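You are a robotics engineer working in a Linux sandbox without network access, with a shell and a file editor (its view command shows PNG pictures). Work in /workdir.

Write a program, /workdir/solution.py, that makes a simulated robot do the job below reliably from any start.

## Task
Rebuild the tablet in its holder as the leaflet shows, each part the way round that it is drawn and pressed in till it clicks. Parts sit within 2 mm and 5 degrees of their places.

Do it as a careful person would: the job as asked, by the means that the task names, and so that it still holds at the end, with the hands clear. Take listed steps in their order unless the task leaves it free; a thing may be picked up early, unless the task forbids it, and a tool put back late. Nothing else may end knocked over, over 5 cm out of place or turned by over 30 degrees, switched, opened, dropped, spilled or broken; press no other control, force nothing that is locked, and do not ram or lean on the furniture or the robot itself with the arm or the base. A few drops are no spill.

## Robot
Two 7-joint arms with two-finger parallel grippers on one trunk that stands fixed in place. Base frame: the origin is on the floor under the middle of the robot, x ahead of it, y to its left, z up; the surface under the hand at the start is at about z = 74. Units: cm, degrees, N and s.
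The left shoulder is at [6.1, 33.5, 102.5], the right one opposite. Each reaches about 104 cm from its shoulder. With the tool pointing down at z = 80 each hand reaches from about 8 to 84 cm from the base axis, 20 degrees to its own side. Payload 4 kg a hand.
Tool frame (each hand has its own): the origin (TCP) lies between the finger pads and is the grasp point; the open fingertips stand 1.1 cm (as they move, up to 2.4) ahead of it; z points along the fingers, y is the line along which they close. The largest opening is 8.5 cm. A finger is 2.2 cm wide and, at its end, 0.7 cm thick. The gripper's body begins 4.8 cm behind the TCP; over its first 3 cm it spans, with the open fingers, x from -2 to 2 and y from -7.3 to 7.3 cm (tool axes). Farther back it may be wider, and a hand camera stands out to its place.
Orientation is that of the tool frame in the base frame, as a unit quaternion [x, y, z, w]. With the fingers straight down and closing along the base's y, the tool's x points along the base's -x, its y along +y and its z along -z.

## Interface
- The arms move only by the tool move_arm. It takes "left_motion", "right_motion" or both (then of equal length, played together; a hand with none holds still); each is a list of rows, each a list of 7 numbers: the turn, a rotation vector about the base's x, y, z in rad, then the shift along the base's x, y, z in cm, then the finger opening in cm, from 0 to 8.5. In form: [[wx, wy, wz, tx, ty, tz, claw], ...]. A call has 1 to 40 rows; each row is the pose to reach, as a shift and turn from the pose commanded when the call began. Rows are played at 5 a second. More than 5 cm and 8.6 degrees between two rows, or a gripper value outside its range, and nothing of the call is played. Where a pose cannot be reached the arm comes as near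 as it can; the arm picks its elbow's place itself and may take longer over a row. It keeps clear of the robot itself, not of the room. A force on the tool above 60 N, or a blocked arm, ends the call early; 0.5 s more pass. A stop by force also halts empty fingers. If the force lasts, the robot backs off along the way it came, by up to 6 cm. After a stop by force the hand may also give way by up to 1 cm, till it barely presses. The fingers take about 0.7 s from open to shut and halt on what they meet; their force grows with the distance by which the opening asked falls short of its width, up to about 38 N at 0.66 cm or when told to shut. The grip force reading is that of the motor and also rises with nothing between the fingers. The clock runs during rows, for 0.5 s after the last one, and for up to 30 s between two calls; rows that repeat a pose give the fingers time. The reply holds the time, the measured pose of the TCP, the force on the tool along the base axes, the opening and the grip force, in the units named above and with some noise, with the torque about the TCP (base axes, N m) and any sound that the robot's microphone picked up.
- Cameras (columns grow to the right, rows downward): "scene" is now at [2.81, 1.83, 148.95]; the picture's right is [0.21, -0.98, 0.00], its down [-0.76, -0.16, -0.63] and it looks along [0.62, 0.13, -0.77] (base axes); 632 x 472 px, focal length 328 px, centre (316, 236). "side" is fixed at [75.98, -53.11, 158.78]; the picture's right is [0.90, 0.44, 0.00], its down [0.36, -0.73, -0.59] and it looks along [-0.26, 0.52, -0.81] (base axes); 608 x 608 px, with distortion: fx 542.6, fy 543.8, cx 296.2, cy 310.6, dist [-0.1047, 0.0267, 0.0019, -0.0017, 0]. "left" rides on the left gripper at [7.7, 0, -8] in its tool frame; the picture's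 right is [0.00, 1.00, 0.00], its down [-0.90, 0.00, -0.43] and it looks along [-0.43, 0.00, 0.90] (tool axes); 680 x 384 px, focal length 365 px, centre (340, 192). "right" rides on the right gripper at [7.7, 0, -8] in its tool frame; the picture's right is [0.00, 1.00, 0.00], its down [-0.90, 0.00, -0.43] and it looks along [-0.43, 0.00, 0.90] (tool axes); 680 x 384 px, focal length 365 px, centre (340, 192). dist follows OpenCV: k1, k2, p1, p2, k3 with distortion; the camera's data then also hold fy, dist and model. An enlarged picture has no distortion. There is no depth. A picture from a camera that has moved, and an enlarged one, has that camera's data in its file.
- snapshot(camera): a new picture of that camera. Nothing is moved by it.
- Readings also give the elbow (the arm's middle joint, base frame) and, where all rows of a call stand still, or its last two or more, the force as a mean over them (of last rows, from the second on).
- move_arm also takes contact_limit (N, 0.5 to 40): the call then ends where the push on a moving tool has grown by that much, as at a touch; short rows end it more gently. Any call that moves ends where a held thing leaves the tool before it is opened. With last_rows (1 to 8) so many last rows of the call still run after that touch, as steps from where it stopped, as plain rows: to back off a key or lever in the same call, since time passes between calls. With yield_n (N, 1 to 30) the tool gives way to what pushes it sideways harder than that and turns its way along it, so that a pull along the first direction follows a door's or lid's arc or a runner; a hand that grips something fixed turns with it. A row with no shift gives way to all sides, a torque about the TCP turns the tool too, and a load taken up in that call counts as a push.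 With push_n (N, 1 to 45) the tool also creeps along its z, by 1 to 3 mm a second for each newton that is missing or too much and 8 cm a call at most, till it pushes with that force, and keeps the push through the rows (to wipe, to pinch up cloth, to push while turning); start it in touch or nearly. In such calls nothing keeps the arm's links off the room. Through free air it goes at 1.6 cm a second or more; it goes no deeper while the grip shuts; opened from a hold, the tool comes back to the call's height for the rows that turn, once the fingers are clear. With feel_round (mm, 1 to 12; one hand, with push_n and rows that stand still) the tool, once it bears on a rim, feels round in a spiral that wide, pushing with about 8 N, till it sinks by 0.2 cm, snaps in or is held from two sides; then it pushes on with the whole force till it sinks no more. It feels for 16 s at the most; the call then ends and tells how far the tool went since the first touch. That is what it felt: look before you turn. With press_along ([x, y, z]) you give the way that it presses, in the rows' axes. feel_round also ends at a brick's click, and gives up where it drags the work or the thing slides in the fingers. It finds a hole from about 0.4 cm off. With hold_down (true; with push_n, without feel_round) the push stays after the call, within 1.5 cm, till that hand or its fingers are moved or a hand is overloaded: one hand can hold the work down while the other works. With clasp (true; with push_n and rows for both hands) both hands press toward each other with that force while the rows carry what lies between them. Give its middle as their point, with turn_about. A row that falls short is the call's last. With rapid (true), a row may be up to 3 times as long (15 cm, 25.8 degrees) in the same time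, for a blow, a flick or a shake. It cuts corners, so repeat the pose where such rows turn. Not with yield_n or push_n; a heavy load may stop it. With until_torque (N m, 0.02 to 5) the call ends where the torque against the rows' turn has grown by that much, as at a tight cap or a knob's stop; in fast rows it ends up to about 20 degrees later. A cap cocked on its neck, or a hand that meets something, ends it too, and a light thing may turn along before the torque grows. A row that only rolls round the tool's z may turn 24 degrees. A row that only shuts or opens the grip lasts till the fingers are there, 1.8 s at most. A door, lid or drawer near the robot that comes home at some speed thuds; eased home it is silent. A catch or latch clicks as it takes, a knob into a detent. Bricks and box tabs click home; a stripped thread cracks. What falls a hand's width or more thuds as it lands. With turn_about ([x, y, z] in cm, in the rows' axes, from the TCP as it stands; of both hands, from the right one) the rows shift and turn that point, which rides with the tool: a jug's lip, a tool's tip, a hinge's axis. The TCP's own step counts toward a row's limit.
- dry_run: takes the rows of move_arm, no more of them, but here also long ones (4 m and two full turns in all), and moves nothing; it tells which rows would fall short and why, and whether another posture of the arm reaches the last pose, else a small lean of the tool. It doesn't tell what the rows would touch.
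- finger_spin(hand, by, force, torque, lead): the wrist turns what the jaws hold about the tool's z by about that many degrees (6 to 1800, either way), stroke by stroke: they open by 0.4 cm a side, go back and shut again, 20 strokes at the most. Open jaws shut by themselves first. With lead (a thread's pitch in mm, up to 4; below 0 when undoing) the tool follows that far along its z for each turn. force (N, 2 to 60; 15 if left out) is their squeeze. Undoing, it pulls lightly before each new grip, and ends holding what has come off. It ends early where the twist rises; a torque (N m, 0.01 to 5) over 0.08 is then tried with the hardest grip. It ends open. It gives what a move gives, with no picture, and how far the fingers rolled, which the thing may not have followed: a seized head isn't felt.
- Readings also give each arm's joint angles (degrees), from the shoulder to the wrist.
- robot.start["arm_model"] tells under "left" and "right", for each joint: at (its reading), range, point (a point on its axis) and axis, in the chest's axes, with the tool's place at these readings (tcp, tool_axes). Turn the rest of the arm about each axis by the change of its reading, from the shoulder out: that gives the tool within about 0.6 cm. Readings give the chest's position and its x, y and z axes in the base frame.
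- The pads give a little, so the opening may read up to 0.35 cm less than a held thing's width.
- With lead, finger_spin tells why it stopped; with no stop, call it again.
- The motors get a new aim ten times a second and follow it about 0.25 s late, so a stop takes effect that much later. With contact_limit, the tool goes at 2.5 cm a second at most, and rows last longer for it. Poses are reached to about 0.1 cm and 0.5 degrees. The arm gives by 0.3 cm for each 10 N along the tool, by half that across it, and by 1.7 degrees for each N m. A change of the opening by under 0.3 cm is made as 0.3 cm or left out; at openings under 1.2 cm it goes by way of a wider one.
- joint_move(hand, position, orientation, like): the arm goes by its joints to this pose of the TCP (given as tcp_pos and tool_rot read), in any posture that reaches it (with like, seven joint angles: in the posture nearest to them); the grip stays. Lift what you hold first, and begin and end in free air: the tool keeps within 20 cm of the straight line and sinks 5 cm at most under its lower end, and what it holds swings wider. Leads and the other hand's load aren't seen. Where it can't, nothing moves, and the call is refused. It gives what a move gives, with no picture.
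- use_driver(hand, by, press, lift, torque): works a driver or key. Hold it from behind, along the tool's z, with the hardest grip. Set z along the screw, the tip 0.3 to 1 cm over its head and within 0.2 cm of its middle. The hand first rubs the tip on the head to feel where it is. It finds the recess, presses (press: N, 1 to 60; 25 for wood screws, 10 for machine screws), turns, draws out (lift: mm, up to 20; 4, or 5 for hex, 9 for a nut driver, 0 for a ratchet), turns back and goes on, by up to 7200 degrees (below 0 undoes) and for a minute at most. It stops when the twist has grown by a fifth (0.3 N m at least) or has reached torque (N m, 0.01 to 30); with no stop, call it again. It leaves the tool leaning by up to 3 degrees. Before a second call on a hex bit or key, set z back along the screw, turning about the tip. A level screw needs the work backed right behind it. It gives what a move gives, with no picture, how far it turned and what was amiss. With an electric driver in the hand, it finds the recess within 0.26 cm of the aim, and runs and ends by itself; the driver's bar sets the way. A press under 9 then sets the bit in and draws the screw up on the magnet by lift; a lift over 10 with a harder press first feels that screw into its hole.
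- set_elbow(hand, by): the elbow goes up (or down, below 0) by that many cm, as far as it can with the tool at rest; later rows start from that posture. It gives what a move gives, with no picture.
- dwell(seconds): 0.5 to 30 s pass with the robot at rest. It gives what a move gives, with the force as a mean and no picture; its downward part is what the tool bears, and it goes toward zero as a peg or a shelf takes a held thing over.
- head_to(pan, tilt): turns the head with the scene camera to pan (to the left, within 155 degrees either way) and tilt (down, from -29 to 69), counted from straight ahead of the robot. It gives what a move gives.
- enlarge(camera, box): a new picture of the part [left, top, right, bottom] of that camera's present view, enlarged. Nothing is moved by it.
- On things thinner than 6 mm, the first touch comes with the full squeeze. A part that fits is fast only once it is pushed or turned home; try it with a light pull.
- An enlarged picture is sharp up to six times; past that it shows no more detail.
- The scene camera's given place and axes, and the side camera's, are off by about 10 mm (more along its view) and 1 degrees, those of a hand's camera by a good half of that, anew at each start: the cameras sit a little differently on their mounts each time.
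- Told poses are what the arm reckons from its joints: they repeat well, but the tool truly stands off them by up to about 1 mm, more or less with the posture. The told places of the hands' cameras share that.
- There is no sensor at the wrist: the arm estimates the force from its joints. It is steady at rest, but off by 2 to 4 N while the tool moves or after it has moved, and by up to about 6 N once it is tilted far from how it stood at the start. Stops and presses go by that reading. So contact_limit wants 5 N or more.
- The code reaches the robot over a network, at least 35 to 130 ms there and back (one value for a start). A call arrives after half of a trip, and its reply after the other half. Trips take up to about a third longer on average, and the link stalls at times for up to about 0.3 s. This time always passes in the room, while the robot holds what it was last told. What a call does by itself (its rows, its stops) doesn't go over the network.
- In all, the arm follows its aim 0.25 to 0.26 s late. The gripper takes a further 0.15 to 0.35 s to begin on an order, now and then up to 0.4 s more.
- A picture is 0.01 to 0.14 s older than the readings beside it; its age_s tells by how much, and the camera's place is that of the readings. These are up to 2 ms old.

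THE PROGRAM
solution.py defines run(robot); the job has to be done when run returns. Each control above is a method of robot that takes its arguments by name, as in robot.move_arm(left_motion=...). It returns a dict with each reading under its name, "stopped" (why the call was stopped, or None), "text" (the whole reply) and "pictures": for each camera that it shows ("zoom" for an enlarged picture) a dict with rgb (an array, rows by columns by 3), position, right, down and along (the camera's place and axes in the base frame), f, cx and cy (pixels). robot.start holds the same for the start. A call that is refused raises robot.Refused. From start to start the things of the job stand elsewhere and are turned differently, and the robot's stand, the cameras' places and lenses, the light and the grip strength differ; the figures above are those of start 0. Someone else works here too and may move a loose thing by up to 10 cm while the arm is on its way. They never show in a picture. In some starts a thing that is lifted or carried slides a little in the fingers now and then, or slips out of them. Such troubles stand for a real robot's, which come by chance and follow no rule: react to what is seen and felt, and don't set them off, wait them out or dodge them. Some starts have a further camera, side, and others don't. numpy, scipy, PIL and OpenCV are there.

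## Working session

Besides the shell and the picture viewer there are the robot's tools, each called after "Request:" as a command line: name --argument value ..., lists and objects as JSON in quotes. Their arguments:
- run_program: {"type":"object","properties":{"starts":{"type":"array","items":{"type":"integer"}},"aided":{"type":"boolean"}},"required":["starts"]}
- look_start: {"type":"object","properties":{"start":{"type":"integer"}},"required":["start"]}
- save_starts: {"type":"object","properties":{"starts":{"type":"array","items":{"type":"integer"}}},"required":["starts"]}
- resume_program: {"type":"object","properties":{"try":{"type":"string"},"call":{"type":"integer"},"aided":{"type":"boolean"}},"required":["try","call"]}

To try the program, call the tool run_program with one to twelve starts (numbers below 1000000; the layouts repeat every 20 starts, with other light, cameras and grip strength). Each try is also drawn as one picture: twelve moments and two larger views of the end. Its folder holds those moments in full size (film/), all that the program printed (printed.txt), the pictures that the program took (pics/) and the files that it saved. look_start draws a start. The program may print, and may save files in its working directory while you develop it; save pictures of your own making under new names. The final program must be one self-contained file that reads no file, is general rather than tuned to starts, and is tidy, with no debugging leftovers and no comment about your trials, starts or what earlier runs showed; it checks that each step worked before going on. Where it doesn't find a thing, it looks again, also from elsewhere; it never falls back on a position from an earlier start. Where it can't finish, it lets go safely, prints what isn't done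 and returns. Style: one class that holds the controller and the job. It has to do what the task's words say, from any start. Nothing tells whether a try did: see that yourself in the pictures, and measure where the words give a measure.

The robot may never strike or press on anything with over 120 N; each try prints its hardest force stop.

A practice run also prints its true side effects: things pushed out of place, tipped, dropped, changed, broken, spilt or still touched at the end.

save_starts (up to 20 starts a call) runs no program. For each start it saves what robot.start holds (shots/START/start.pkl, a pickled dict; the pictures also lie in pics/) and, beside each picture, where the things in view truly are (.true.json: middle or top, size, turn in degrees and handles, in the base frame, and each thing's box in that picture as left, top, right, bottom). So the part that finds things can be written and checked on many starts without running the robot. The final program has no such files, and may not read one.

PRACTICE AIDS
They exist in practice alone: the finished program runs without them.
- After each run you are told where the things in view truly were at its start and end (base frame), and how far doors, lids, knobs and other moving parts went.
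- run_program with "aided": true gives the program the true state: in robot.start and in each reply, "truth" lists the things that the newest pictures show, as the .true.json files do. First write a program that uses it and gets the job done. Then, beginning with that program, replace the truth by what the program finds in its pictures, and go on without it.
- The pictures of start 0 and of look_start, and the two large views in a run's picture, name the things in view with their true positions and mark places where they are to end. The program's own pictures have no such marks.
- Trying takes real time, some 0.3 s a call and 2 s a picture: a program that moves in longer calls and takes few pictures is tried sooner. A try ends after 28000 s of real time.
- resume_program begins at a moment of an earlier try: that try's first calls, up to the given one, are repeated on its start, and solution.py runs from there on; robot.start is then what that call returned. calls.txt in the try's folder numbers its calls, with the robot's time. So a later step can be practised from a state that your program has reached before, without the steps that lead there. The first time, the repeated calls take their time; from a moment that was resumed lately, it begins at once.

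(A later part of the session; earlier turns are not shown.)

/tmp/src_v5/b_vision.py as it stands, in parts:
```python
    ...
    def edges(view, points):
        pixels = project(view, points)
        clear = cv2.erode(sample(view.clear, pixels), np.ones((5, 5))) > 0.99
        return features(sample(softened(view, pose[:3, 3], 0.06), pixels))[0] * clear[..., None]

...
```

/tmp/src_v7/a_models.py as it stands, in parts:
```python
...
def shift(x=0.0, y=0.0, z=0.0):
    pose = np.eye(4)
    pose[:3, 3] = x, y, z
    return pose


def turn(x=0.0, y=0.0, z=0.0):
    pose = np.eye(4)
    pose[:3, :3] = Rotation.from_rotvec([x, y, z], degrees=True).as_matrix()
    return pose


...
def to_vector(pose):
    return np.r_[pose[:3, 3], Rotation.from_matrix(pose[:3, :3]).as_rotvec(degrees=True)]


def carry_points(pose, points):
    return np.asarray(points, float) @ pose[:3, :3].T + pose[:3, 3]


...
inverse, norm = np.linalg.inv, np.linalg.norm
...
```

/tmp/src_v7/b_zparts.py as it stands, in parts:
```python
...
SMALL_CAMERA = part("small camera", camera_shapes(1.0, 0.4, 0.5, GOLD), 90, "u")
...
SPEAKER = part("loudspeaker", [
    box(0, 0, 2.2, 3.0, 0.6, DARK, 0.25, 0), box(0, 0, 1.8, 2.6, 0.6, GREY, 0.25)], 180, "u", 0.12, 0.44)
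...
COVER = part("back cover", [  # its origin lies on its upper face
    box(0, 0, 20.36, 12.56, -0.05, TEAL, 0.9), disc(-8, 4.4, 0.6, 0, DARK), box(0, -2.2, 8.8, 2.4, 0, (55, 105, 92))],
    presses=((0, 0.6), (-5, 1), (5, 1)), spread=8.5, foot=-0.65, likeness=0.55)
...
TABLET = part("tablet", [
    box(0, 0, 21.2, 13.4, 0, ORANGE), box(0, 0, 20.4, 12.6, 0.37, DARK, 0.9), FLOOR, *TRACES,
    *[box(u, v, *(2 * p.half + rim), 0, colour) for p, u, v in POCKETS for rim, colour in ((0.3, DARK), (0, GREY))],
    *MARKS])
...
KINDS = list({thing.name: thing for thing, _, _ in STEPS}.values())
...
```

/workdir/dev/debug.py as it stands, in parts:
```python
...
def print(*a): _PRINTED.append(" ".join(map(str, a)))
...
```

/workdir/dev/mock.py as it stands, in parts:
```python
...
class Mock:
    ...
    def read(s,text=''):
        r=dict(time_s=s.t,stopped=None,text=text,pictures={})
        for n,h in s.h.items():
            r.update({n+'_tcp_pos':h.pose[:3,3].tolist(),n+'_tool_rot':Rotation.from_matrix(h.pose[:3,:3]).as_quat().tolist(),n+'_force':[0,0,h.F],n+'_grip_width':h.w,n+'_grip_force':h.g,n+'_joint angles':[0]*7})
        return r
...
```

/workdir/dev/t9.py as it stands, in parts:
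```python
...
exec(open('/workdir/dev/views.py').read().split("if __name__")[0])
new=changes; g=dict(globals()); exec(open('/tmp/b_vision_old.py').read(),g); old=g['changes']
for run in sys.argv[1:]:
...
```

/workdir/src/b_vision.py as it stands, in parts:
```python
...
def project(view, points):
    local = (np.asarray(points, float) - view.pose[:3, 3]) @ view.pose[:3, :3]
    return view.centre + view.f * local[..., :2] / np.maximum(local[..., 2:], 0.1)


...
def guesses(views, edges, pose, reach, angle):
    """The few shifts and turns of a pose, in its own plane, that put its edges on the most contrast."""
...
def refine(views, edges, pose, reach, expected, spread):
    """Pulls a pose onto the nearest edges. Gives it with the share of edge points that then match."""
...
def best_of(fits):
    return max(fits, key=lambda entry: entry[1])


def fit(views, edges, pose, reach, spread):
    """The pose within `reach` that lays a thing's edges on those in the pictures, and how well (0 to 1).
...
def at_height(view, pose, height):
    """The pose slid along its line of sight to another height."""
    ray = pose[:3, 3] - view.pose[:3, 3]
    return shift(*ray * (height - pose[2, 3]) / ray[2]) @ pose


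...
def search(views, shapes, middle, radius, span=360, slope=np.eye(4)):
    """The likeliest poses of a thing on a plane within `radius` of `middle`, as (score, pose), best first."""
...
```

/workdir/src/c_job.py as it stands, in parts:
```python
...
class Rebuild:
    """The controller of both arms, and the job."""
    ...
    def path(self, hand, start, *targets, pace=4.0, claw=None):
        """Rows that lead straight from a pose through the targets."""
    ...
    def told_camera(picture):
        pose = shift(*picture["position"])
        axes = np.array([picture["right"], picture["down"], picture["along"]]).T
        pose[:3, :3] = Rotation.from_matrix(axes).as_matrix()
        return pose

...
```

View /workdir/dev/a.png

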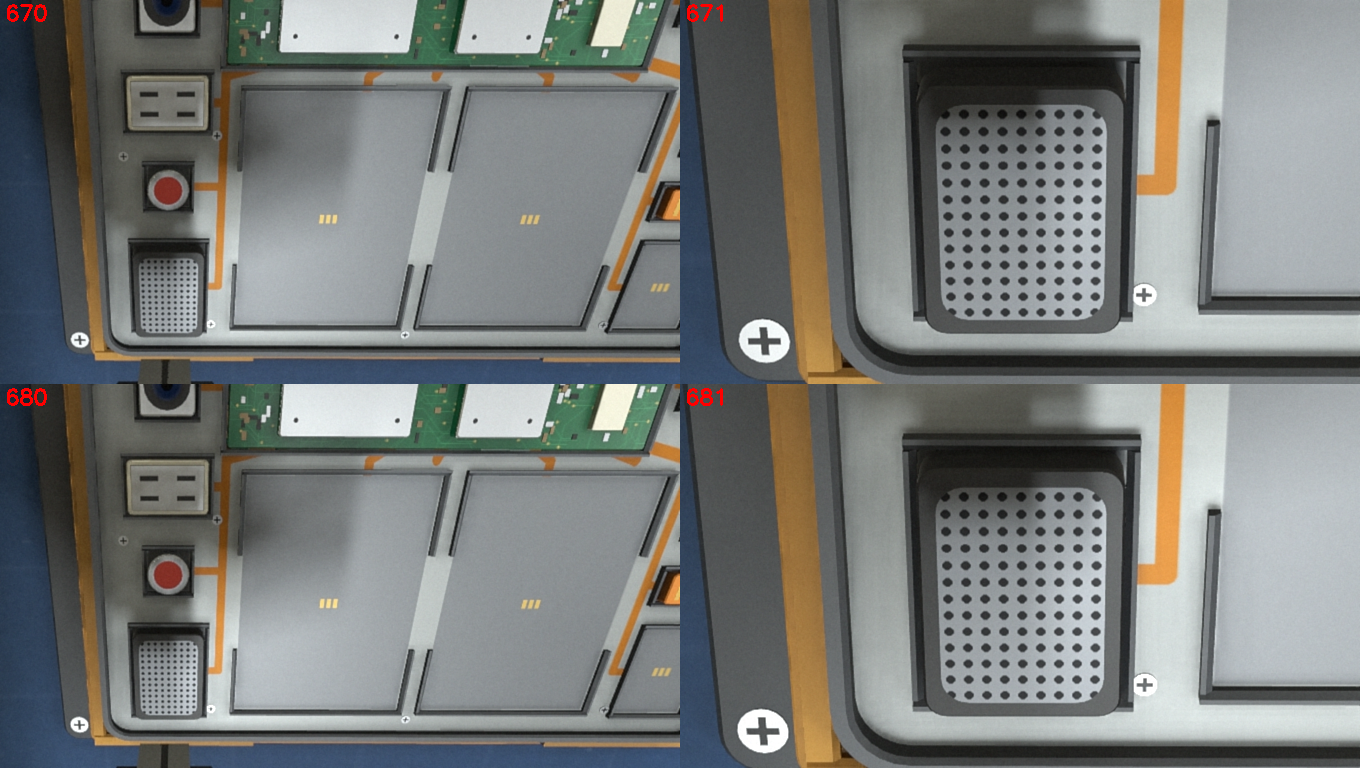

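View /workdir/dev/b.png

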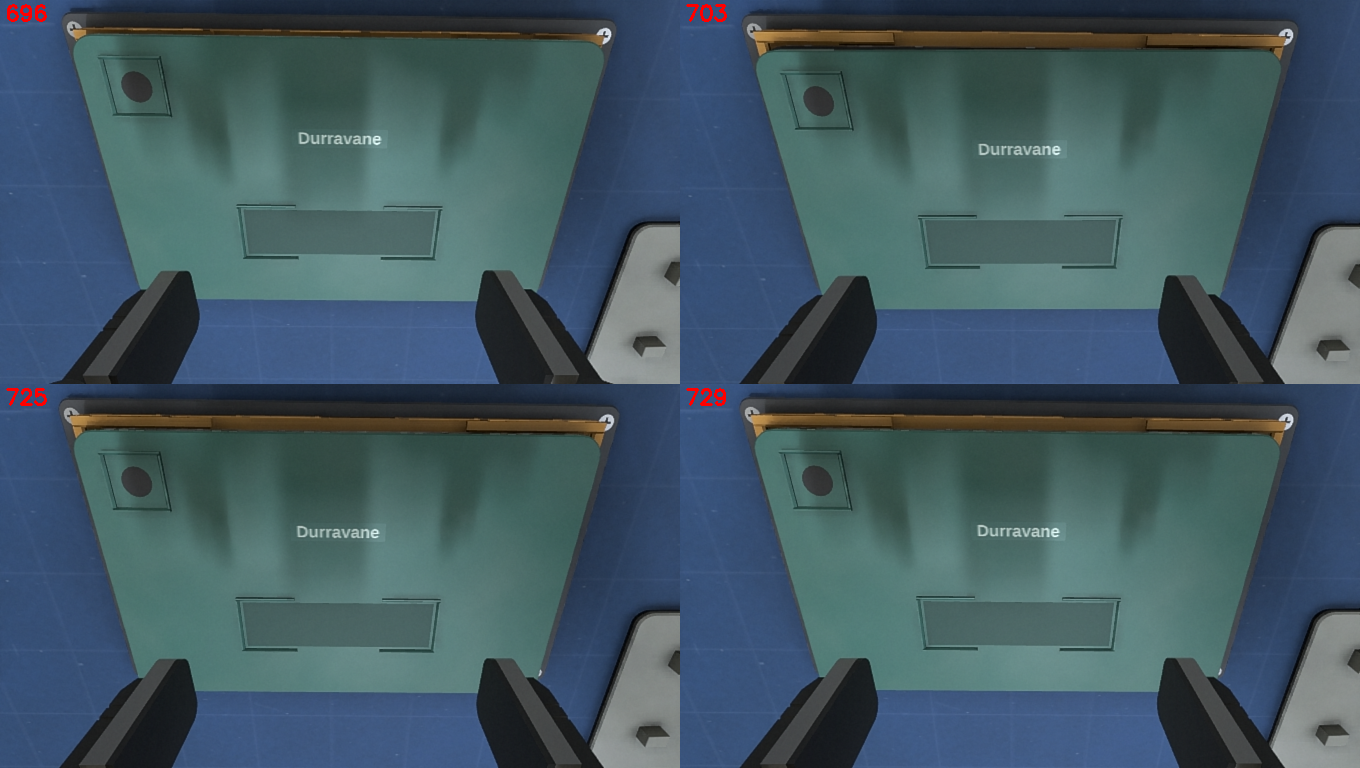

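```bash
cd /workdir && cat > dev/off.py <<'E'
import sys, json, cv2, numpy as np
src = "".join(open(f"/workdir/src/{n}.py").read() for n in ("a_models","b_vision","b_zparts","c_job"))
src = "\n".join(l for l in src.split("\n") if "LOGR" not in l)
exec(src)
np.set_printoptions(precision=2, suppress=True, linewidth=200)
def load(d, n, kind="zoom"):
    p=f"/workdir/runs/{d}/pics/{n:03d}_{kind}"
    j=json.load(open(p+".json")); rgb=cv2.imread(p+".png")[...,::-1].astype(np.float32)
    v=Record(rgb=np.ascontiguousarray(rgb), pose=Rebuild.told_camera(j), f=j["f"], centre=np.array([j["cx"],j["cy"]]))
    v.clear=np.pad(np.ones(np.subtract(rgb.shape[:2],8),np.float32),4); return v
def drawfit(v, edges, pose, colour=(255,0,0), im=None):
    im=v.rgb.astype(np.uint8).copy() if im is None else im
    for p in project(v, carry_points(pose, edges[:,:3])): cv2.circle(im,(int(p[0]),int(p[1])),1,colour,-1)
    return im
E
cat > /tmp/t49.py <<'E'
exec(open('/workdir/dev/off.py').read())
d='038_start49'; ims=[]
for a,b in ((670,671),(680,681)):
    v=load(d,a)
    g=shift(70,12,75.96)@turn(z=-90)
    g=search([v],TABLET.shapes,g[:3,3],4)[0][1]
    t,m=best_of(fit([v],TABLET.edges,at_height(v,g,h),0.5,[1,1,1,1,1,2]) for h in g[2,3]+np.arange(-1,1.1,0.5))
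    print(a,to_vector(t),m)
    w=load(d,b)
    place=t@shift(-8,-3.8)
    for dz in (0,0.05,-0.05):
      for dv in (0,0.05,-0.05):
        p0=place@shift(0,dv,dz)
        gs=guesses([w],SPEAKER.edges,p0,0.56,15)
        print(dz,dv,[ (to_vector(inverse(place)@r[0])[[0,1,5]].round(2).tolist(),round(r[1],2)) for r in (refine([w],SPEAKER.edges,g,0.56,p0,[1,1,0,0,0,5]) for g in gs)])
    ims.append(drawfit(w,SPEAKER.edges,place))
cv2.imwrite('/workdir/dev/a.png',np.hstack(ims)[...,::-1])
E
python3 /tmp/t49.py
```

```text
670 [ 69.69  12.45  75.66   0.12   0.28 -90.12] 0.8392898750823586
0 0 [([0.01, -0.08, 0.29], np.float64(0.9)), ([0.01, -0.39, 0.35], np.float64(0.72)), ([0.01, 0.24, 0.37], np.float64(0.67)), ([-0.15, -0.39, 0.37], np.float64(0.76))]
0 0.05 [([0.01, -0.08, 0.28], np.float64(0.9)), ([0.01, -0.39, 0.3], np.float64(0.73)), ([-0.15, -0.29, 0.05], np.float64(0.8)), ([-0.15, -0.39, 0.4], np.float64(0.76))]
0 -0.05 [([0.01, -0.08, 0.28], np.float64(0.9)), ([0.01, -0.39, 0.35], np.float64(0.73)), ([-0.15, -0.4, 0.39], np.float64(0.75)), ([0.18, -0.53, -0.06], np.float64(0.84))]
0.05 0 [([0.01, -0.37, 0.38], np.float64(0.72)), ([0.01, -0.06, 0.24], np.float64(0.9)), ([0.01, -0.27, 0.19], np.float64(0.81)), ([-0.15, -0.26, 0.2], np.float64(0.81))]
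0.05 0.05 [([0.01, -0.06, 0.25], np.float64(0.9)), ([0.01, -0.37, 0.39], np.float64(0.71)), ([0.01, 0.28, 0.49], np.float64(0.75)), ([-0.15, -0.06, 0.12], np.float64(0.83))]
0.05 -0.05 [([0.01, -0.06, 0.24], np.float64(0.92)), ([0.01, -0.51, 0.12], np.float64(0.84)), ([0.01, -0.37, 0.4], np.float64(0.71)), ([-0.15, -0.51, 0.43], np.float64(0.83))]
-0.05 0 [([0.01, -0.42, 0.36], np.float64(0.73)), ([0.01, -0.11, 0.27], np.float64(0.89)), ([0.01, 0.2, 0.42], np.float64(0.73)), ([0.18, -0.42, 0.14], np.float64(0.74))]
-0.05 0.05 [([0.01, -0.11, 0.29], np.float64(0.9)), ([0.01, -0.32, 0.12], np.float64(0.82)), ([-0.15, -0.32, 0.03], np.float64(0.8)), ([0.18, -0.32, 0.04], np.float64(0.8))]
-0.05 -0.05 [([0.01, -0.42, 0.39], np.float64(0.73)), ([0.01, -0.11, 0.28], np.float64(0.89)), ([0.18, -0.42, 0.17], np.float64(0.74)), ([-0.15, -0.42, 0.33], np.float64(0.72))]
680 [ 69.7   12.45  75.64   0.15   0.38 -90.1 ] 0.8460090965085834
0 0 [([0.0, 0.0, 0.17], np.float64(0.96)), ([0.17, 0.0, 0.1], np.float64(0.87)), ([-0.16, 0.01, -0.12], np.float64(0.86)), ([0.0, -0.36, 0.27], np.float64(0.73))]
0 0.05 [([0.0, 0.0, 0.14], np.float64(0.95)), ([0.17, 0.01, 0.1], np.float64(0.88)), ([-0.16, 0.01, -0.13], np.float64(0.86)), ([0.01, -0.45, 0.26], np.float64(0.7))]
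0 -0.05 [([0.0, 0.0, 0.14], np.float64(0.95)), ([0.17, 0.01, 0.09], np.float64(0.88)), ([-0.16, 0.01, -0.13], np.float64(0.86)), ([0.0, -0.54, 0.2], np.float64(0.84))]
0.05 0 [([0.0, 0.03, 0.15], np.float64(0.97)), ([-0.16, 0.03, -0.15], np.float64(0.89)), ([0.17, 0.03, 0.08], np.float64(0.88)), ([0.01, -0.43, 0.23], np.float64(0.74))]
0.05 0.05 [([0.0, 0.03, 0.1], np.float64(0.97)), ([0.17, 0.03, 0.06], np.float64(0.89)), ([-0.15, 0.03, -0.16], np.float64(0.88)), ([0.01, -0.43, 0.27], np.float64(0.73))]
0.05 -0.05 [([0.0, 0.03, 0.1], np.float64(0.97)), ([0.01, -0.52, 0.19], np.float64(0.84)), ([0.17, -0.52, -0.07], np.float64(0.86)), ([-0.15, 0.03, -0.11], np.float64(0.89))]
-0.05 0 [([0.0, -0.02, 0.18], np.float64(0.92)), ([0.17, -0.02, 0.08], np.float64(0.87)), ([-0.16, -0.02, -0.11], np.float64(0.86)), ([0.0, -0.47, 0.23], np.float64(0.68))]
-0.05 0.05 [([0.0, -0.02, 0.2], np.float64(0.88)), ([0.17, -0.02, 0.02], np.float64(0.87)), ([-0.16, -0.02, -0.1], np.float64(0.88)), ([0.0, -0.39, 0.27], np.float64(0.71))]
-0.05 -0.05 [([0.0, -0.03, 0.17], np.float64(0.88)), ([0.17, -0.02, 0.05], np.float64(0.87)), ([-0.16, -0.02, -0.08], np.float64(0.88)), ([0.0, -0.47, 0.31], np.float64(0.68))]
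```

```bash
cd /workdir && cat > /tmp/t55.py <<'E'
exec(open('/workdir/dev/off.py').read())
d='038_start55'; ims=[]
for a in (696,703,725,729,733,819):
    v=load(d,a)
    print(a,to_vector(v.pose), v.f, v.centre)
    p0=shift(65,-3,76.83)@turn(z=-90)
    spread=[1, 1, 0.15, 0.7, 0.4, 3]
    gs=guesses([v],COVER.edges,p0,1.6,9)
    rs=[refine([v],COVER.edges,g,1.6,p0,spread) for g in gs]
    print('   ',[ (to_vector(inverse(p0)@r[0]).round(2).tolist(),round(float(r[1]),2)) for r in rs])
    ims.append(drawfit(v,COVER.edges,best_of(rs)[0]))
cv2.imwrite('/workdir/dev/a.png',np.vstack([np.hstack(ims[:2]),np.hstack(ims[2:4])])[...,::-1])
E
python3 /tmp/t55.py; grep -h -A14 "STEP 14" runs/036_start4[1-4]/log.txt | head -5; for r in runs/03[1-7]*; do [ -f $r/log.txt ] && awk '/STEP 14/{f=1} /STEP 15/{f=0} f&&/CHECK/{l=$0} END{if(l)print FILENAME, l}' $r/log.txt; done
```

```text
696 [  72.62   -2.95   92.48  113.82 -112.33  -25.26] 374.6 [349.2 197.2]
    [([-0.35, 0.72, 0.44, -0.05, 0.05, 0.11], 0.96), ([-0.34, 0.72, 0.44, -0.11, 0.05, 0.13], 0.96), ([-0.35, 0.72, 0.44, -0.01, 0.02, 0.11], 0.96), ([-0.04, 0.88, 0.08, -0.17, 0.63, 0.13], 0.47)]
703 [  72.65   -2.93   92.71  113.77 -112.45  -25.39] 381.6 [349.5 200.8]
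    [([-0.4, 0.3, 0.41, -0.06, 0.08, 0.73], 0.95), ([-0.41, 0.3, 0.41, -0.13, -0.02, 0.73], 0.96), ([-0.4, 0.3, 0.41, -0.11, 0.02, 0.77], 0.94), ([-0.2, 0.26, 0.26, -0.94, 0.76, 0.26], 0.75)]
725 [  72.66   -2.94   92.46  113.88 -112.31  -25.45] 380.4 [348.9 200.2]
    [([-0.45, 0.36, 0.24, -0.08, 0.01, 0.33], 0.96), ([-0.45, 0.36, 0.23, -0.13, 0.04, 0.32], 0.96), ([-0.45, 0.36, 0.23, -0.07, -0.01, 0.31], 0.95), ([-0.06, 0.32, 0.14, -0.55, 0.44, -0.24], 0.75)]
729 [  72.64   -2.97   92.51  113.88 -112.34  -25.35] 379.3 [349.5 199.6]
    [([-0.42, 0.38, 0.28, -0.11, -0.01, 0.3], 0.95), ([-0.41, 0.38, 0.28, -0.11, 0.01, 0.32], 0.95), ([-0.42, 0.38, 0.28, -0.12, 0.01, 0.3], 0.95), ([-0.09, 0.35, 0.21, -0.43, 0.23, -0.19], 0.76)]
733 [  72.62   -2.99   92.51  113.88 -112.37  -25.32] 381.2 [349.8 200.6]
    [([-0.41, 0.38, 0.27, -0.13, -0.06, 0.34], 0.96), ([-0.41, 0.39, 0.27, -0.19, -0.07, 0.36], 0.96), ([-0.41, 0.38, 0.26, -0.13, -0.09, 0.32], 0.96)]
819 [  72.62   -2.94   92.46  113.87 -112.35  -25.33] 378.0 [349.3 198.9]
    [([-0.42, 0.41, 0.24, -0.13, -0.08, 0.35], 0.95), ([-0.41, 0.41, 0.24, -0.14, 0.0, 0.36], 0.95), ([-0.41, 0.41, 0.24, -0.2, -0.04, 0.38], 0.95)]
 830.5 STEP 14 back cover call 630
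 835.0       ['park'] l err [-0.06  0.01 -0.04] F [ 0.1 -1.6  0.6] w 0.0 32.9 q [-57  13 -47 101  10  70  97]
 840.1       ['view_from_above'] r err [ 0.   -0.   -0.01] F [1.2 1.  1.3] w 8.53 0.0 q [ -1  54 -16  26  14  85  -6]
 840.1    truth [([78.3, -28.9, 77.0], -114.0, 0)]
 840.1    coverfit [  78.26  -29.04   77.24   -0.     -0.   -114.25] 1.00
runs/031_start20/log.txt 1211.1   CHECK [-0.02 -0.04  0.   -0.17] match 0.99
runs/031_start29/log.txt 1949.5   CHECK [-0.03 -0.31 -0.01  0.03] match 1.00
runs/031_start36/log.txt  881.5   CHECK [ 0.09  0.02 -0.05  0.23] match 0.99
runs/031_start37/log.txt  919.7   CHECK [-0.01  0.04 -0.    0.04] match 0.96
runs/031_start38/log.txt  836.8   CHECK [ 0.09  0.05 -0.04 -0.09] match 0.98
runs/031_start39/log.txt 1157.9   CHECK [-0.01  0.   -0.01 -0.03] match 0.99
runs/031_start40/log.txt  891.8   CHECK [-0.02 -0.02  0.02  0.08] match 1.00
runs/031_start9/log.txt 1071.5   CHECK [-0.02  0.01  0.02  0.28] match 0.99
runs/033_start101/log.txt 10495.7   CHECK [-0.08 -0.06 -0.14  0.5 ] match 0.99 
runs/033_start106/log.txt 4846.7   CHECK [-0.01  0.11  0.09  0.14] match 0.97 
runs/033_start113/log.txt 4515.1   CHECK [ 0.06  0.05 -0.07  0.  ] match 1.00 
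runs/035_start121/log.txt 4690.7   CHECK [0.07 0.11 0.22 0.16] match 1.00 
runs/035_start126/log.txt 2679.2   CHECK [ 0.01 -0.    0.01 -0.01] match 1.00 
runs/035_start133/log.txt 2108.1   CHECK [ 0.04  0.04  0.03 -0.11] match 0.98 
runs/035_start137/log.txt 2385.5   CHECK [0.07 0.03 0.01 0.03] match 0.99 
runs/036_start41/log.txt  939.5   CHECK [ 0.12  0.01 -0.    0.13] match 0.98 
runs/036_start42/log.txt  948.0   CHECK [-0.01  0.07 -0.01  0.05] match 0.99 
runs/036_start43/log.txt 1053.5   CHECK [ 0.06  0.03 -0.01 -0.01] match 0.99 
runs/036_start44/log.txt 1010.9   CHECK [ 0.08  0.03 -0.03  0.21] match 0.99 
runs/036_start45/log.txt  845.4   CHECK [-0.03 -0.01 -0.06 -0.16] match 0.99 
runs/036_start46/log.txt 1113.8   CHECK [ 0.03  0.06 -0.05  0.06] match 0.99 
runs/036_start47/log.txt  894.9   CHECK [ 0.04  0.08 -0.01  0.39] match 0.98 
runs/036_start48/log.txt  877.7   CHECK [-0.04  0.07  0.06 -0.58] match 1.00 
```

```bash
cd /workdir && python3 - <<'E'
import glob,re,collections
import numpy as np
S=collections.defaultdict(list)
for f in sorted(glob.glob('runs/0[23]*/log.txt')):
    step=None; seq=[]
    def flush():
        if step and seq: S[step].append((f[5:-8],list(seq)))
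    n=0
    for l in open(f):
        m=re.search(r'STEP (\d+) (.*) call',l)
        if m: flush(); step=m.group(2); seq=[]; n=0
        elif 'CHECK' in l:
            v=[float(x) for x in re.findall(r'-?\d+\.\d*',l.split('CHECK')[1].split(']')[0])]
            seq.append(('C',v))
        elif "['press']" in l: n+=1
        elif 'PRESS' in l: seq.append(('P',n)); n=0
    flush()
for k,L in S.items():
    post=[];pre=[]
    for f,seq in L:
        if len(seq)>=3 and seq[-1][0]=='C' and seq[-2][0]=='P':
            i=len(seq)-2
            while i>=0 and seq[i][0]=='P': i-=1
            post.append(seq[-1][1]); pre.append(seq[i][1])
    post=np.array(post);pre=np.array(pre)
    print('%-17s'%k,len(post),'pre yaw sd %.1f post yaw sd %.1f max %.1f  off max %.2f'%(pre[:,3].std(),post[:,3].std(),abs(post[:,3]).max(),np.hypot(post[:,0],post[:,1]).max()))
for f,seq in S['small camera']:
    print(f,' '.join(('%.1f'%v[3] if t=='C' else 'P%d'%v) for t,v in seq[-4:]), seq[-1][1][:2] if seq[-1][0]=='C' else '')
E
```

```text
back cover        35 pre yaw sd 0.3 post yaw sd 0.3 max 0.7  off max 0.14Traceback (most recent call last):
  File "<stdin>", line 25, in <module>
ValueError: setting an array element with a sequence. The requested array has an inhomogeneous shape after 1 dimensions. The detected shape was (37,) + inhomogeneous part.
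```

```bash
cd /workdir && cat > dev/yaws.py <<'E'
import glob,re,collections,sys
import numpy as np
S=collections.defaultdict(list)
for f in sorted(glob.glob(sys.argv[1] if len(sys.argv)>1 else 'runs/03*/log.txt')):
    step=None; seq=[]
    def flush():
        if step and seq: S[step].append((f[5:-8],list(seq)))
    n=0
    for l in open(f):
        m=re.search(r'STEP (\d+) (.*) call',l)
        if m: flush(); step=m.group(2); seq=[]; n=0
        elif 'CHECK' in l:
            v=[float(x) for x in re.findall(r'-?\d+\.\d*',l.split('CHECK')[1].split(']')[0])]
            if len(v)==4: seq.append(('C',v))
        elif "['press']" in l: n+=1
        elif 'PRESS' in l: seq.append(('P',n)); n=0
    flush()
for k,L in S.items():
    post=[];pre=[]
    for f,seq in L:
        if len(seq)>=3 and seq[-1][0]=='C' and seq[-2][0]=='P':
            i=len(seq)-2
            while i>=0 and seq[i][0]=='P': i-=1
            if i>=0: post.append(seq[-1][1]); pre.append(seq[i][1])
    post=np.array(post);pre=np.array(pre)
    print('%-17s'%k,len(post),'pre yaw sd %.1f post yaw sd %.1f max %.1f  off max %.2f'%(pre[:,3].std(),post[:,3].std(),abs(post[:,3]).max(),np.hypot(post[:,0],post[:,1]).max()))
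for f,seq in S['small camera']:
    print(f,' '.join(('%.1f'%v[3] if t=='C' else 'P%d'%v) for t,v in seq[-4:]), end=' | ')
E
python3 dev/yaws.py
```

```text
main board        26 pre yaw sd 0.3 post yaw sd 0.1 max 0.3  off max 0.06
wide shield       26 pre yaw sd 0.3 post yaw sd 0.2 max 0.6  off max 0.07
small camera      28 pre yaw sd 0.5 post yaw sd 0.5 max 2.1  off max 0.04
card reader       31 pre yaw sd 0.6 post yaw sd 0.6 max 1.7  off max 0.12
charging board    26 pre yaw sd 0.6 post yaw sd 0.7 max 2.3  off max 0.05
headphone socket  29 pre yaw sd 0.8 post yaw sd 0.8 max 2.7  off max 0.08
loudspeaker       55 pre yaw sd 0.5 post yaw sd 0.5 max 1.3  off max 0.17
battery           52 pre yaw sd 0.5 post yaw sd 0.2 max 0.6  off max 0.04
back cover        23 pre yaw sd 0.3 post yaw sd 0.2 max 0.6  off max 0.12
white plate       24 pre yaw sd 0.3 post yaw sd 0.3 max 0.5  off max 0.09
small shield      25 pre yaw sd 0.5 post yaw sd 0.4 max 1.1  off max 0.06
large camera      29 pre yaw sd 0.5 post yaw sd 0.6 max 1.5  off max 0.11
camera window     22 pre yaw sd 0.6 post yaw sd 0.8 max 2.2  off max 0.08
vibration motor   29 pre yaw sd 0.1 post yaw sd 0.0 max 0.1  off max 0.06
antenna           27 pre yaw sd 0.3 post yaw sd 0.3 max 0.8  off max 0.03
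030_start11 0.1 -0.2 0.2 -0.2 | 030_start14 -0.2 P5 -0.3 | 030_start4 -0.0 P5 0.3 | 031_start20 0.6 P6 0.6 | 031_start29 -1.0 P8 -0.4 | 031_start36 0.0 P6 -0.1 | 031_start37 -0.7 P5 -0.5 | 031_start38 0.1 P6 -0.1 | 031_start39 -9.0 -0.0 P5 -0.2 | 031_start40 -0.0 P5 0.0 | 031_start9 -0.2 P6 -0.1 | 033_start101 -0.2 P6 -0.3 | 033_start113 -1.2 P7 -0.7 | 033_start117 -0.2 P5 -0.3 | 035_start121 0.2 P5 0.0 | 035_start133 0.3 P6 0.8 | 035_start137 0.8 P7 0.7 | 036_start41 -0.2 P5 -0.2 | 036_start42 -0.5 P5 -0.3 | 036_start43 3.9 0.4 P6 0.5 | 036_start44 -0.0 P5 0.1 | 036_start45 -0.0 P6 -0.1 | 036_start46 1.8 P7 2.1 | 036_start47 -0.4 P5 -0.5 | 036_start48 -0.3 P6 0.1 | 037_start141 0.2 P7 -0.0 | 037_start144 0.1 P5 0.1 | 037_start147 0.1 P7 -0.1 | 037_start152 -0.1 P6 -0.2 | 
```

```bash
cd /workdir && cat runs/038_start58/printed.txt; grep joint_move runs/038_start58/calls.txt | head -16 | tr '\n' ';'; python3 - <<'E'
import glob,json,cv2,numpy as np
fs=sorted(glob.glob('/workdir/runs/038_start58/pics/*_zoom.png'))
fs=[f for f in fs if 215<int(f.split('/')[-1][:3])<330]
ims=[cv2.putText(cv2.resize(cv2.imread(f),(272,154),interpolation=cv2.INTER_AREA),f.split('/')[-1][:3],(3,15),0,0.5,(0,0,255),2) for f in fs]
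while len(ims)%5: ims.append(ims[0]*0)
cv2.imwrite('/workdir/dev/a.png',np.vstack([np.hstack(ims[i:i+5]) for i in range(0,len(ims),5)]))
E
```

```text
The tablet is rebuilt.
4 5.3 s joint_move;5 13.7 s joint_move;22 47.9 s joint_move;51 103.8 s joint_move;58 119.8 s joint_move;97 168.2 s joint_move;137 218.9 s joint_move;173 262.9 s joint_move;210 309.2 s joint_move;269 384.6 s joint_move;305 428.3 s joint_move;342 478.5 s joint_move;379 524.7 s joint_move;415 568.8 s joint_move;453 612.9 s joint_move;490 660.1 s joint_move;
```

View /workdir/dev/a.png

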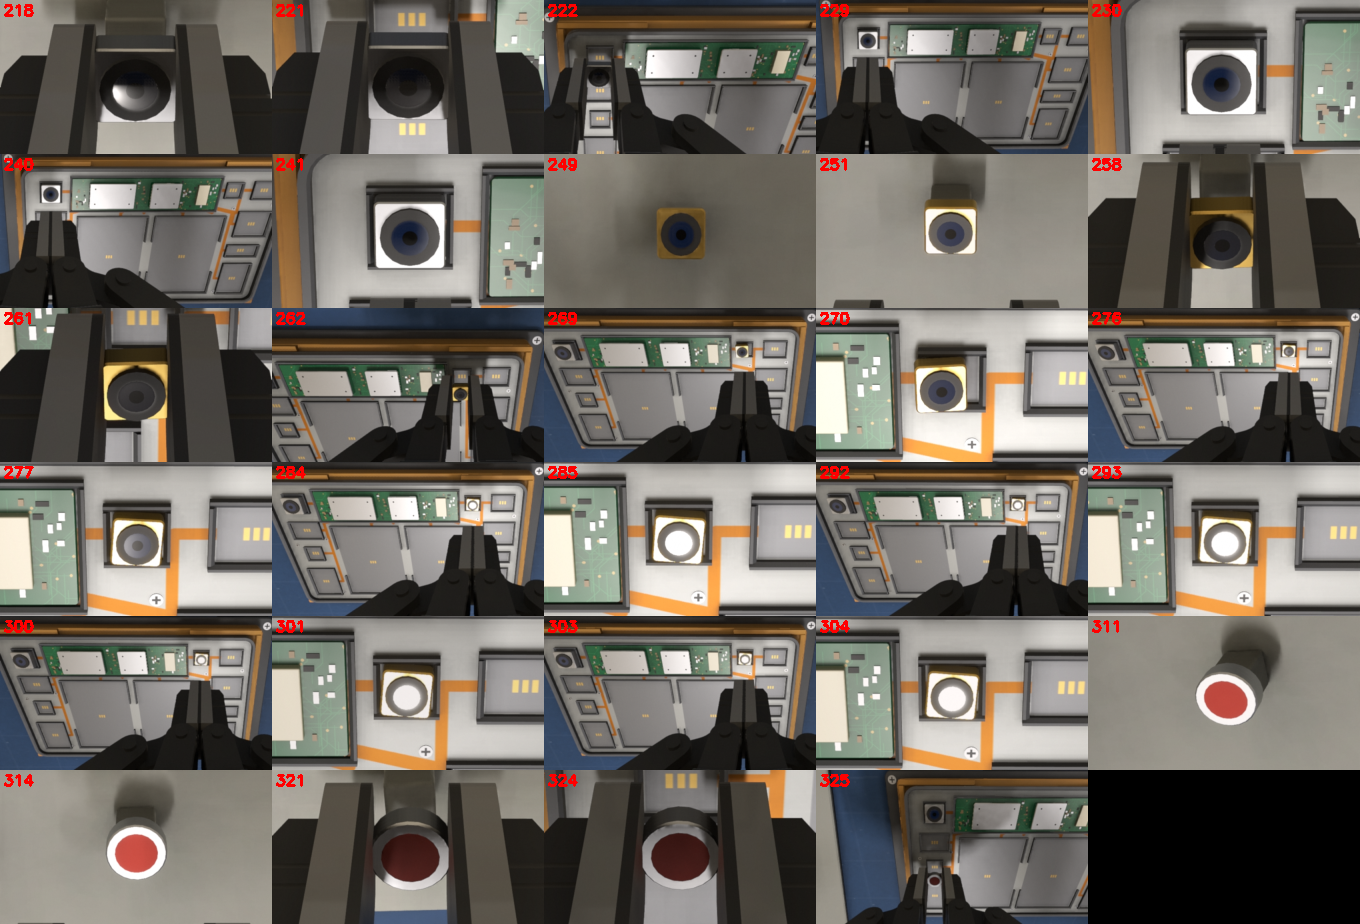

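```bash
cd /workdir && cat > /tmp/t58.py <<'E'
exec(open('/workdir/dev/off.py').read())
d='038_start58'; ims=[]
for a,b in ((262,None),(269,270),(276,277),(284,285),(292,293),(300,301),(303,304)):
    v=load(d,a)
    c=v.pose[:3,3]; r=v.pose[:3,2]; p=c+r*(76-c[2])/r[2]
    g=search([v],TABLET.shapes,p,8)[0][1]
    t,m=best_of(fit([v],TABLET.edges,at_height(v,g,h),0.5,[1,1,1,1,1,2]) for h in g[2,3]+np.arange(-1,1.1,0.5))
    print(a,to_vector(t),m)
    if b is None: continue
    w=load(d,b)
    place=t@shift(6,4.5)
    for dz in (0.1,0):
        q,m=fit([w],SMALL_CAMERA.edges,place@shift(z=dz),0.56,[1,1,0,0,0,5])
        print('    ',to_vector(inverse(place)@q)[[0,1,5]],m)
    ims.append(drawfit(w,SMALL_CAMERA.edges,q)[60:330,170:510])
cv2.imwrite('/workdir/dev/a.png',cv2.resize(np.vstack([np.hstack(ims[:3]),np.hstack(ims[3:])])[...,::-1],None,fx=1.4,fy=1.4))
E
python3 /tmp/t58.py; sed -n 210,270p runs/038_start58/calls.txt | awk '{printf "%s@%s %s; ",$1,$2,substr($4,1,4)}'
```

```text
262 [ 60.07   2.33  75.53   0.14   0.34 -90.2 ] 0.7731420045906741
269 [ 60.11   2.34  75.55   0.06   0.43 -90.18] 0.6516527971532297
     [-0.2  -0.    2.09] 0.9690721649484536
     [-0.2  -0.05  2.06] 0.9587628865979382
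276 [ 60.06   2.33  75.55  -0.16   0.35 -90.17] 0.6444836162859446
     [ 0.02  0.05 -2.93] 0.912045717969076
     [ 0.02  0.   -3.08] 0.9017383180097821
284 [ 60.04   2.34  75.53   0.2    0.39 -90.21] 0.6388568505382497
     [ 0.01  0.06 -3.31] 0.8407343140225402
     [ 0.01  0.01 -3.33] 0.8404533545544837
292 [ 60.08   2.36  75.56   0.13   0.43 -90.25] 0.6608746913430997
     [ 0.    0.05 -3.43] 0.8261455155785445
     [ 0.    0.   -3.55] 0.8117318111675859
300 [ 60.08   2.35  75.57   0.06   0.43 -90.24] 0.648845488867579
     [ 0.01  0.05 -3.21] 0.831003724555389
     [ 0.01 -0.01 -3.7 ] 0.8218043911235993
303 [ 60.04   2.34  75.52   0.45   0.57 -90.39] 0.6640384954597928
     [-0.01  0.06 -3.4 ] 0.8229163859985269
     [-0.02  0.01 -3.49] 0.811730061028844
210@309.2 join; 211@312.7 move; 212@312.8 snap; 213@315.3 move; 214@316.6 move; 215@316.7 enla; 216@318.0 move; 217@318.1 enla; 218@319.1 move; 219@321.2 move; 220@323.0 move; 221@323.2 snap; 222@324.4 move; 223@324.5 snap; 224@324.7 enla; 225@325.8 move; 226@329.0 move; 227@329.1 enla; 228@329.4 enla; 229@330.7 move; 230@332.3 move; 231@333.8 move; 232@335.9 move; 233@337.0 move; 234@337.1 enla; 235@337.3 enla; 236@339.2 move; 237@342.8 move; 238@344.2 move; 239@346.6 move; 240@347.6 move; 241@347.8 enla; 242@348.0 enla; 243@349.2 move; 244@352.9 move; 245@354.1 move; 246@355.7 move; 247@356.8 move; 248@356.9 enla; 249@357.1 enla; 250@358.2 move; 251@362.1 move; 252@363.1 move; 253@364.4 move; 254@366.0 move; 255@367.8 move; 256@367.9 enla; 257@368.1 enla; 258@369.2 move; 259@372.9 move; 260@374.1 move; 261@375.9 move; 262@376.9 move; 263@377.1 enla; 264@377.2 enla; 265@378.4 move; 266@378.5 enla; 267@378.7 enla; 268@382.4 move; 269@384.6 join; 270@388.2 move; 
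```

View /workdir/dev/a.png

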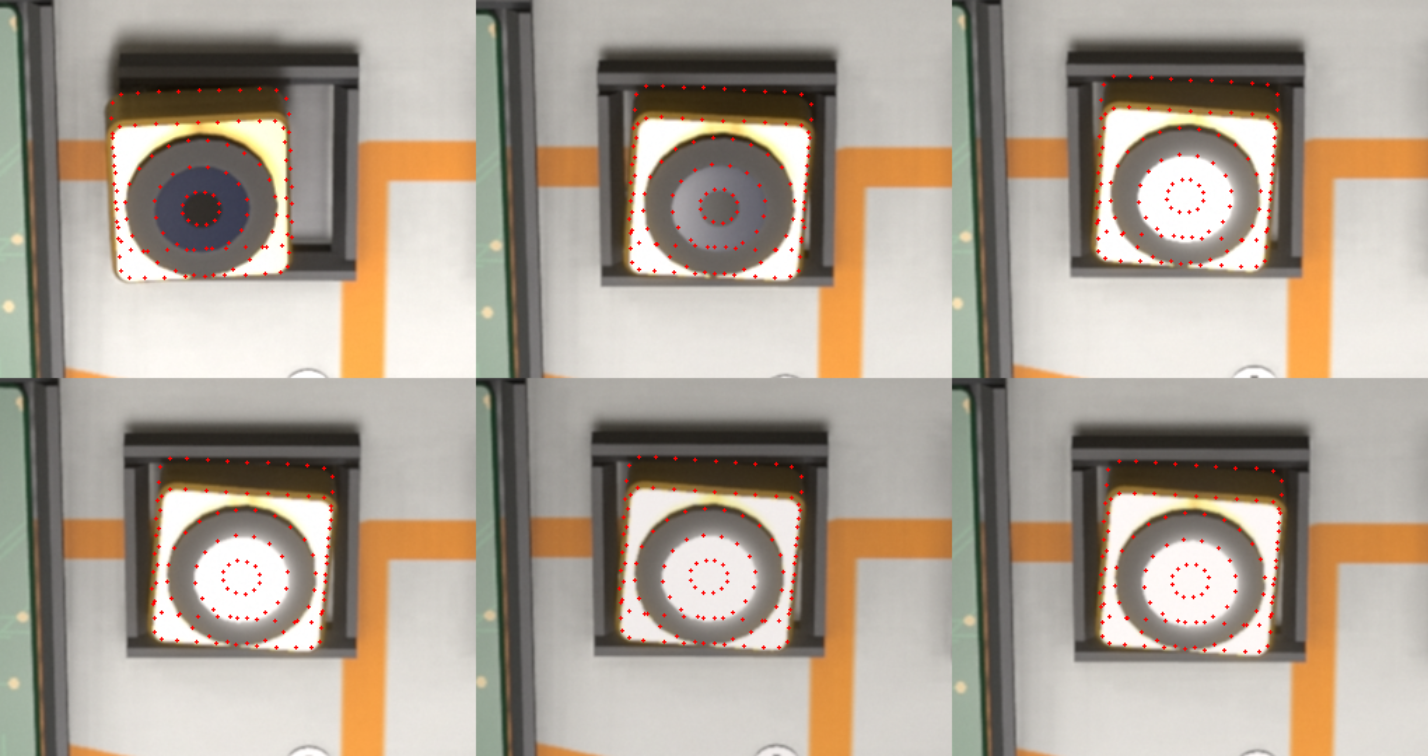

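```bash
cd /workdir && python3 - <<'E'
import glob,re,collections
import numpy as np
n=0;tot=0
for f in sorted(glob.glob('runs/03*/log.txt')):
    step=None; last=None; drew=None; snap=False
    for l in open(f):
        m=re.search(r'STEP (\d+) (.*) call',l)
        if m: step=m.group(2); last=None; drew=None
        elif 'CHECK' in l:
            v=[float(x) for x in re.findall(r'-?\d+\.\d*',l.split('CHECK')[1].split(']')[0])]
            if drew is not None and last is not None and step not in('back cover',):
                tot+=1
                if np.hypot(*last[:2])<0.15 or snap: print(f[5:-8],step,last[:2],last[3],'->',v[:2],v[3],'depth',drew,'SNAP'*snap)
            last=v; drew=None; snap=False
        elif 'DRAW' in l: drew=l.split()[-1]
        elif 'DRAG' in l or 'PRESS' in l: drew=None; last=None
        elif 'snap' in l and 'heard' in l: snap=True
print(tot)
E
```

```text
030_start11 charging board [-0.04, 0.03] 2.81 -> [-0.09, 0.03] 1.31 depth DRAW SNAP
030_start14 large camera [-0.0, -0.09] -2.82 -> [0.01, -0.12] -1.41 depth DRAW 
030_start4 loudspeaker [-0.02, -0.01] -2.89 -> [-0.01, -0.04] -0.6 depth DRAW 
031_start20 headphone socket [-0.01, -0.0] -2.54 -> [0.01, -0.01] -0.62 depth DRAW 
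031_start36 charging board [0.01, 0.01] -2.88 -> [-0.09, 0.02] -0.97 depth DRAW SNAP
031_start37 headphone socket [-0.12, 0.07] -0.27 -> [0.05, -0.02] -4.5 depth DRAW 
031_start37 headphone socket [0.05, -0.02] -4.5 -> [0.06, 0.02] -0.27 depth DRAW 
031_start39 small camera [0.08, 0.05] -43.89 -> [0.02, 0.07] -9.01 depth DRAW 
031_start39 small camera [0.02, 0.07] -9.01 -> [-0.04, -0.02] -0.03 depth DRAW 
031_start39 loudspeaker [0.14, -0.01] 0.11 -> [-0.04, -0.03] 0.27 depth DRAW 
033_start101 wide shield [0.06, 0.1] -0.51 -> [0.05, 0.06] -0.53 depth 0.35 
033_start101 wide shield [0.07, -0.12] -0.31 -> [-0.05, -0.03] -0.26 depth 0.35 
033_start101 small shield [0.07, 0.1] -0.25 -> [0.02, 0.12] -0.22 depth 0.35 
033_start101 antenna [-0.14, -0.04] -0.22 -> [-0.16, -0.06] -0.13 depth 0.35 
033_start101 battery [0.05, 0.12] -0.33 -> [0.03, 0.13] -0.39 depth 0.35 
033_start101 white plate [-0.18, 0.07] 0.56 -> [-0.12, 0.31] -0.77 depth 0.75 SNAP
033_start106 wide shield [-0.1, -0.11] 0.04 -> [-0.08, -0.09] 0.03 depth 0.35 
033_start106 small shield [0.0, -0.14] 0.12 -> [0.02, -0.1] 0.1 depth 0.35 
033_start106 small shield [0.01, -0.13] -0.05 -> [0.01, -0.11] -0.01 depth 0.35 
033_start113 wide shield [-0.11, -0.06] -0.08 -> [-0.03, -0.02] -0.05 depth 0.35 
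033_start113 small shield [0.05, 0.12] 0.4 -> [-0.05, -0.06] -0.02 depth 0.35 
033_start113 small shield [-0.07, -0.13] 0.08 -> [-0.05, -0.09] 0.06 depth 0.35 
033_start113 small shield [-0.07, -0.13] 0.09 -> [-0.04, -0.1] 0.08 depth 0.35 
033_start113 small shield [-0.05, -0.11] -0.06 -> [-0.02, -0.11] 0.06 depth 0.35 
033_start117 wide shield [0.13, -0.01] 1.44 -> [0.08, -0.06] 1.38 depth 0.35 
033_start117 wide shield [0.12, -0.01] 2.27 -> [0.1, -0.08] 2.39 depth 0.35 
033_start117 small shield [0.01, 0.12] -1.71 -> [0.43, 0.47] -0.71 depth 0.35 
035_start121 charging board [0.09, 0.1] -0.3 -> [0.04, -0.27] 0.3 depth 0.35 
035_start126 main board [-0.02, -0.3] -0.36 -> [-0.02, 0.01] -0.11 depth 1.15 SNAP
036_start41 card reader [0.03, -0.0] -4.01 -> [-0.01, -0.05] -0.41 depth 0.35 
036_start41 camera window [0.04, 0.04] -3.14 -> [-0.01, -0.04] 0.13 depth 0.35 
036_start43 small camera [-0.03, 0.01] 3.86 -> [-0.0, -0.05] 0.41 depth 0.35 
036_start45 card reader [0.01, -0.01] -4.16 -> [0.02, -0.03] 1.73 depth 0.35 
036_start46 headphone socket [-0.01, -0.06] 2.81 -> [-0.03, -0.02] 0.31 depth 0.35 
036_start48 card reader [0.0, 0.05] 3.09 -> [-0.02, -0.04] -1.16 depth 0.35 
036_start48 white plate [0.02, 0.02] 2.17 -> [-0.08, 0.02] 0.28 depth 0.35 
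036_start48 camera window [-0.03, -0.07] -10.08 -> [0.04, 0.06] 1.77 depth 0.35 
282
```

```bash
cd /workdir && cat > dev/t15.py <<'E'
"""How often does a check view's fit come back to the true pose from a perturbed start?"""
exec(open('/workdir/dev/off.py').read())
import pickle,glob,collections,os
if not os.path.exists('/tmp/checks.pkl'):
    out=[]
    for f in sorted(glob.glob('/workdir/runs/036*/views.pkl')+glob.glob('/workdir/runs/031*/views.pkl')):
        V=pickle.load(open(f,'rb'))
        for i,d in enumerate(V):
            if ' sight ' in d['tag'] and 'best' in d and d['best'][2]>0.8 and ' refresh ' in V[i-1]['tag']:
                out.append((f.split('/')[-2],d))
    pickle.dump(out,open('/tmp/checks.pkl','wb'))
C=pickle.load(open('/tmp/checks.pkl','rb'))
K={t.name:t for t in KINDS}
def view_of(d):
    v=Record(**d); v.rgb=cv2.imdecode(d['rgb'],1).astype(np.float32); v.clear=cv2.imdecode(d['clear'],0).astype(np.float32); return v
if __name__=='__main__':
  rng=np.random.default_rng(0); R=collections.defaultdict(list)
  only=sys.argv[1:]
  for name,d in C:
    t=K[d['tag'].split(' ',3)[3]]
    if only and not any(o in t.name for o in only): continue
    if not only and len(R[t.name])>=40: continue
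    v=view_of(d); true=d['best'][1]
    for k in range(2):
        p=true@shift(*rng.uniform(-0.35,0.35,2))@turn(z=rng.uniform(-3,3))
        q,m=fit([v],t.edges,p,0.56,[1,1,0,0,0,5])
        e=to_vector(inverse(true)@q)
        R[t.name].append((norm(e[:2])>0.08,m))
        if norm(e[:2])>0.08 and only: print(name,d['tag'],e[[0,1,5]],'%.2f vs %.2f'%(m,d['best'][2]))
  for k,r in R.items(): r=np.array(r); print('%-18s n %d wrong %d  match %.2f min %.2f'%(k,len(r),r[:,0].sum(),r[:,1].mean(),r[:,1].min()))
E
time python3 dev/t15.py
```

```text
main board         n 40 wrong 0  match 1.00 min 0.99
wide shield        n 40 wrong 0  match 0.99 min 0.94
small shield       n 40 wrong 0  match 0.97 min 0.85
large camera       n 40 wrong 0  match 0.93 min 0.85
small camera       n 40 wrong 0  match 0.88 min 0.80
vibration motor    n 40 wrong 0  match 0.98 min 0.95
card reader        n 40 wrong 0  match 0.99 min 0.97
antenna            n 40 wrong 0  match 0.95 min 0.83
charging board     n 40 wrong 0  match 0.93 min 0.86
headphone socket   n 40 wrong 0  match 0.96 min 0.86
loudspeaker        n 40 wrong 13  match 0.90 min 0.74
battery            n 40 wrong 0  match 0.90 min 0.85
white plate        n 40 wrong 0  match 0.99 min 0.92
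camera window      n 40 wrong 0  match 0.95 min 0.84
real	0m29.557s
user	0m56.814s
sys	0m0.714s
```

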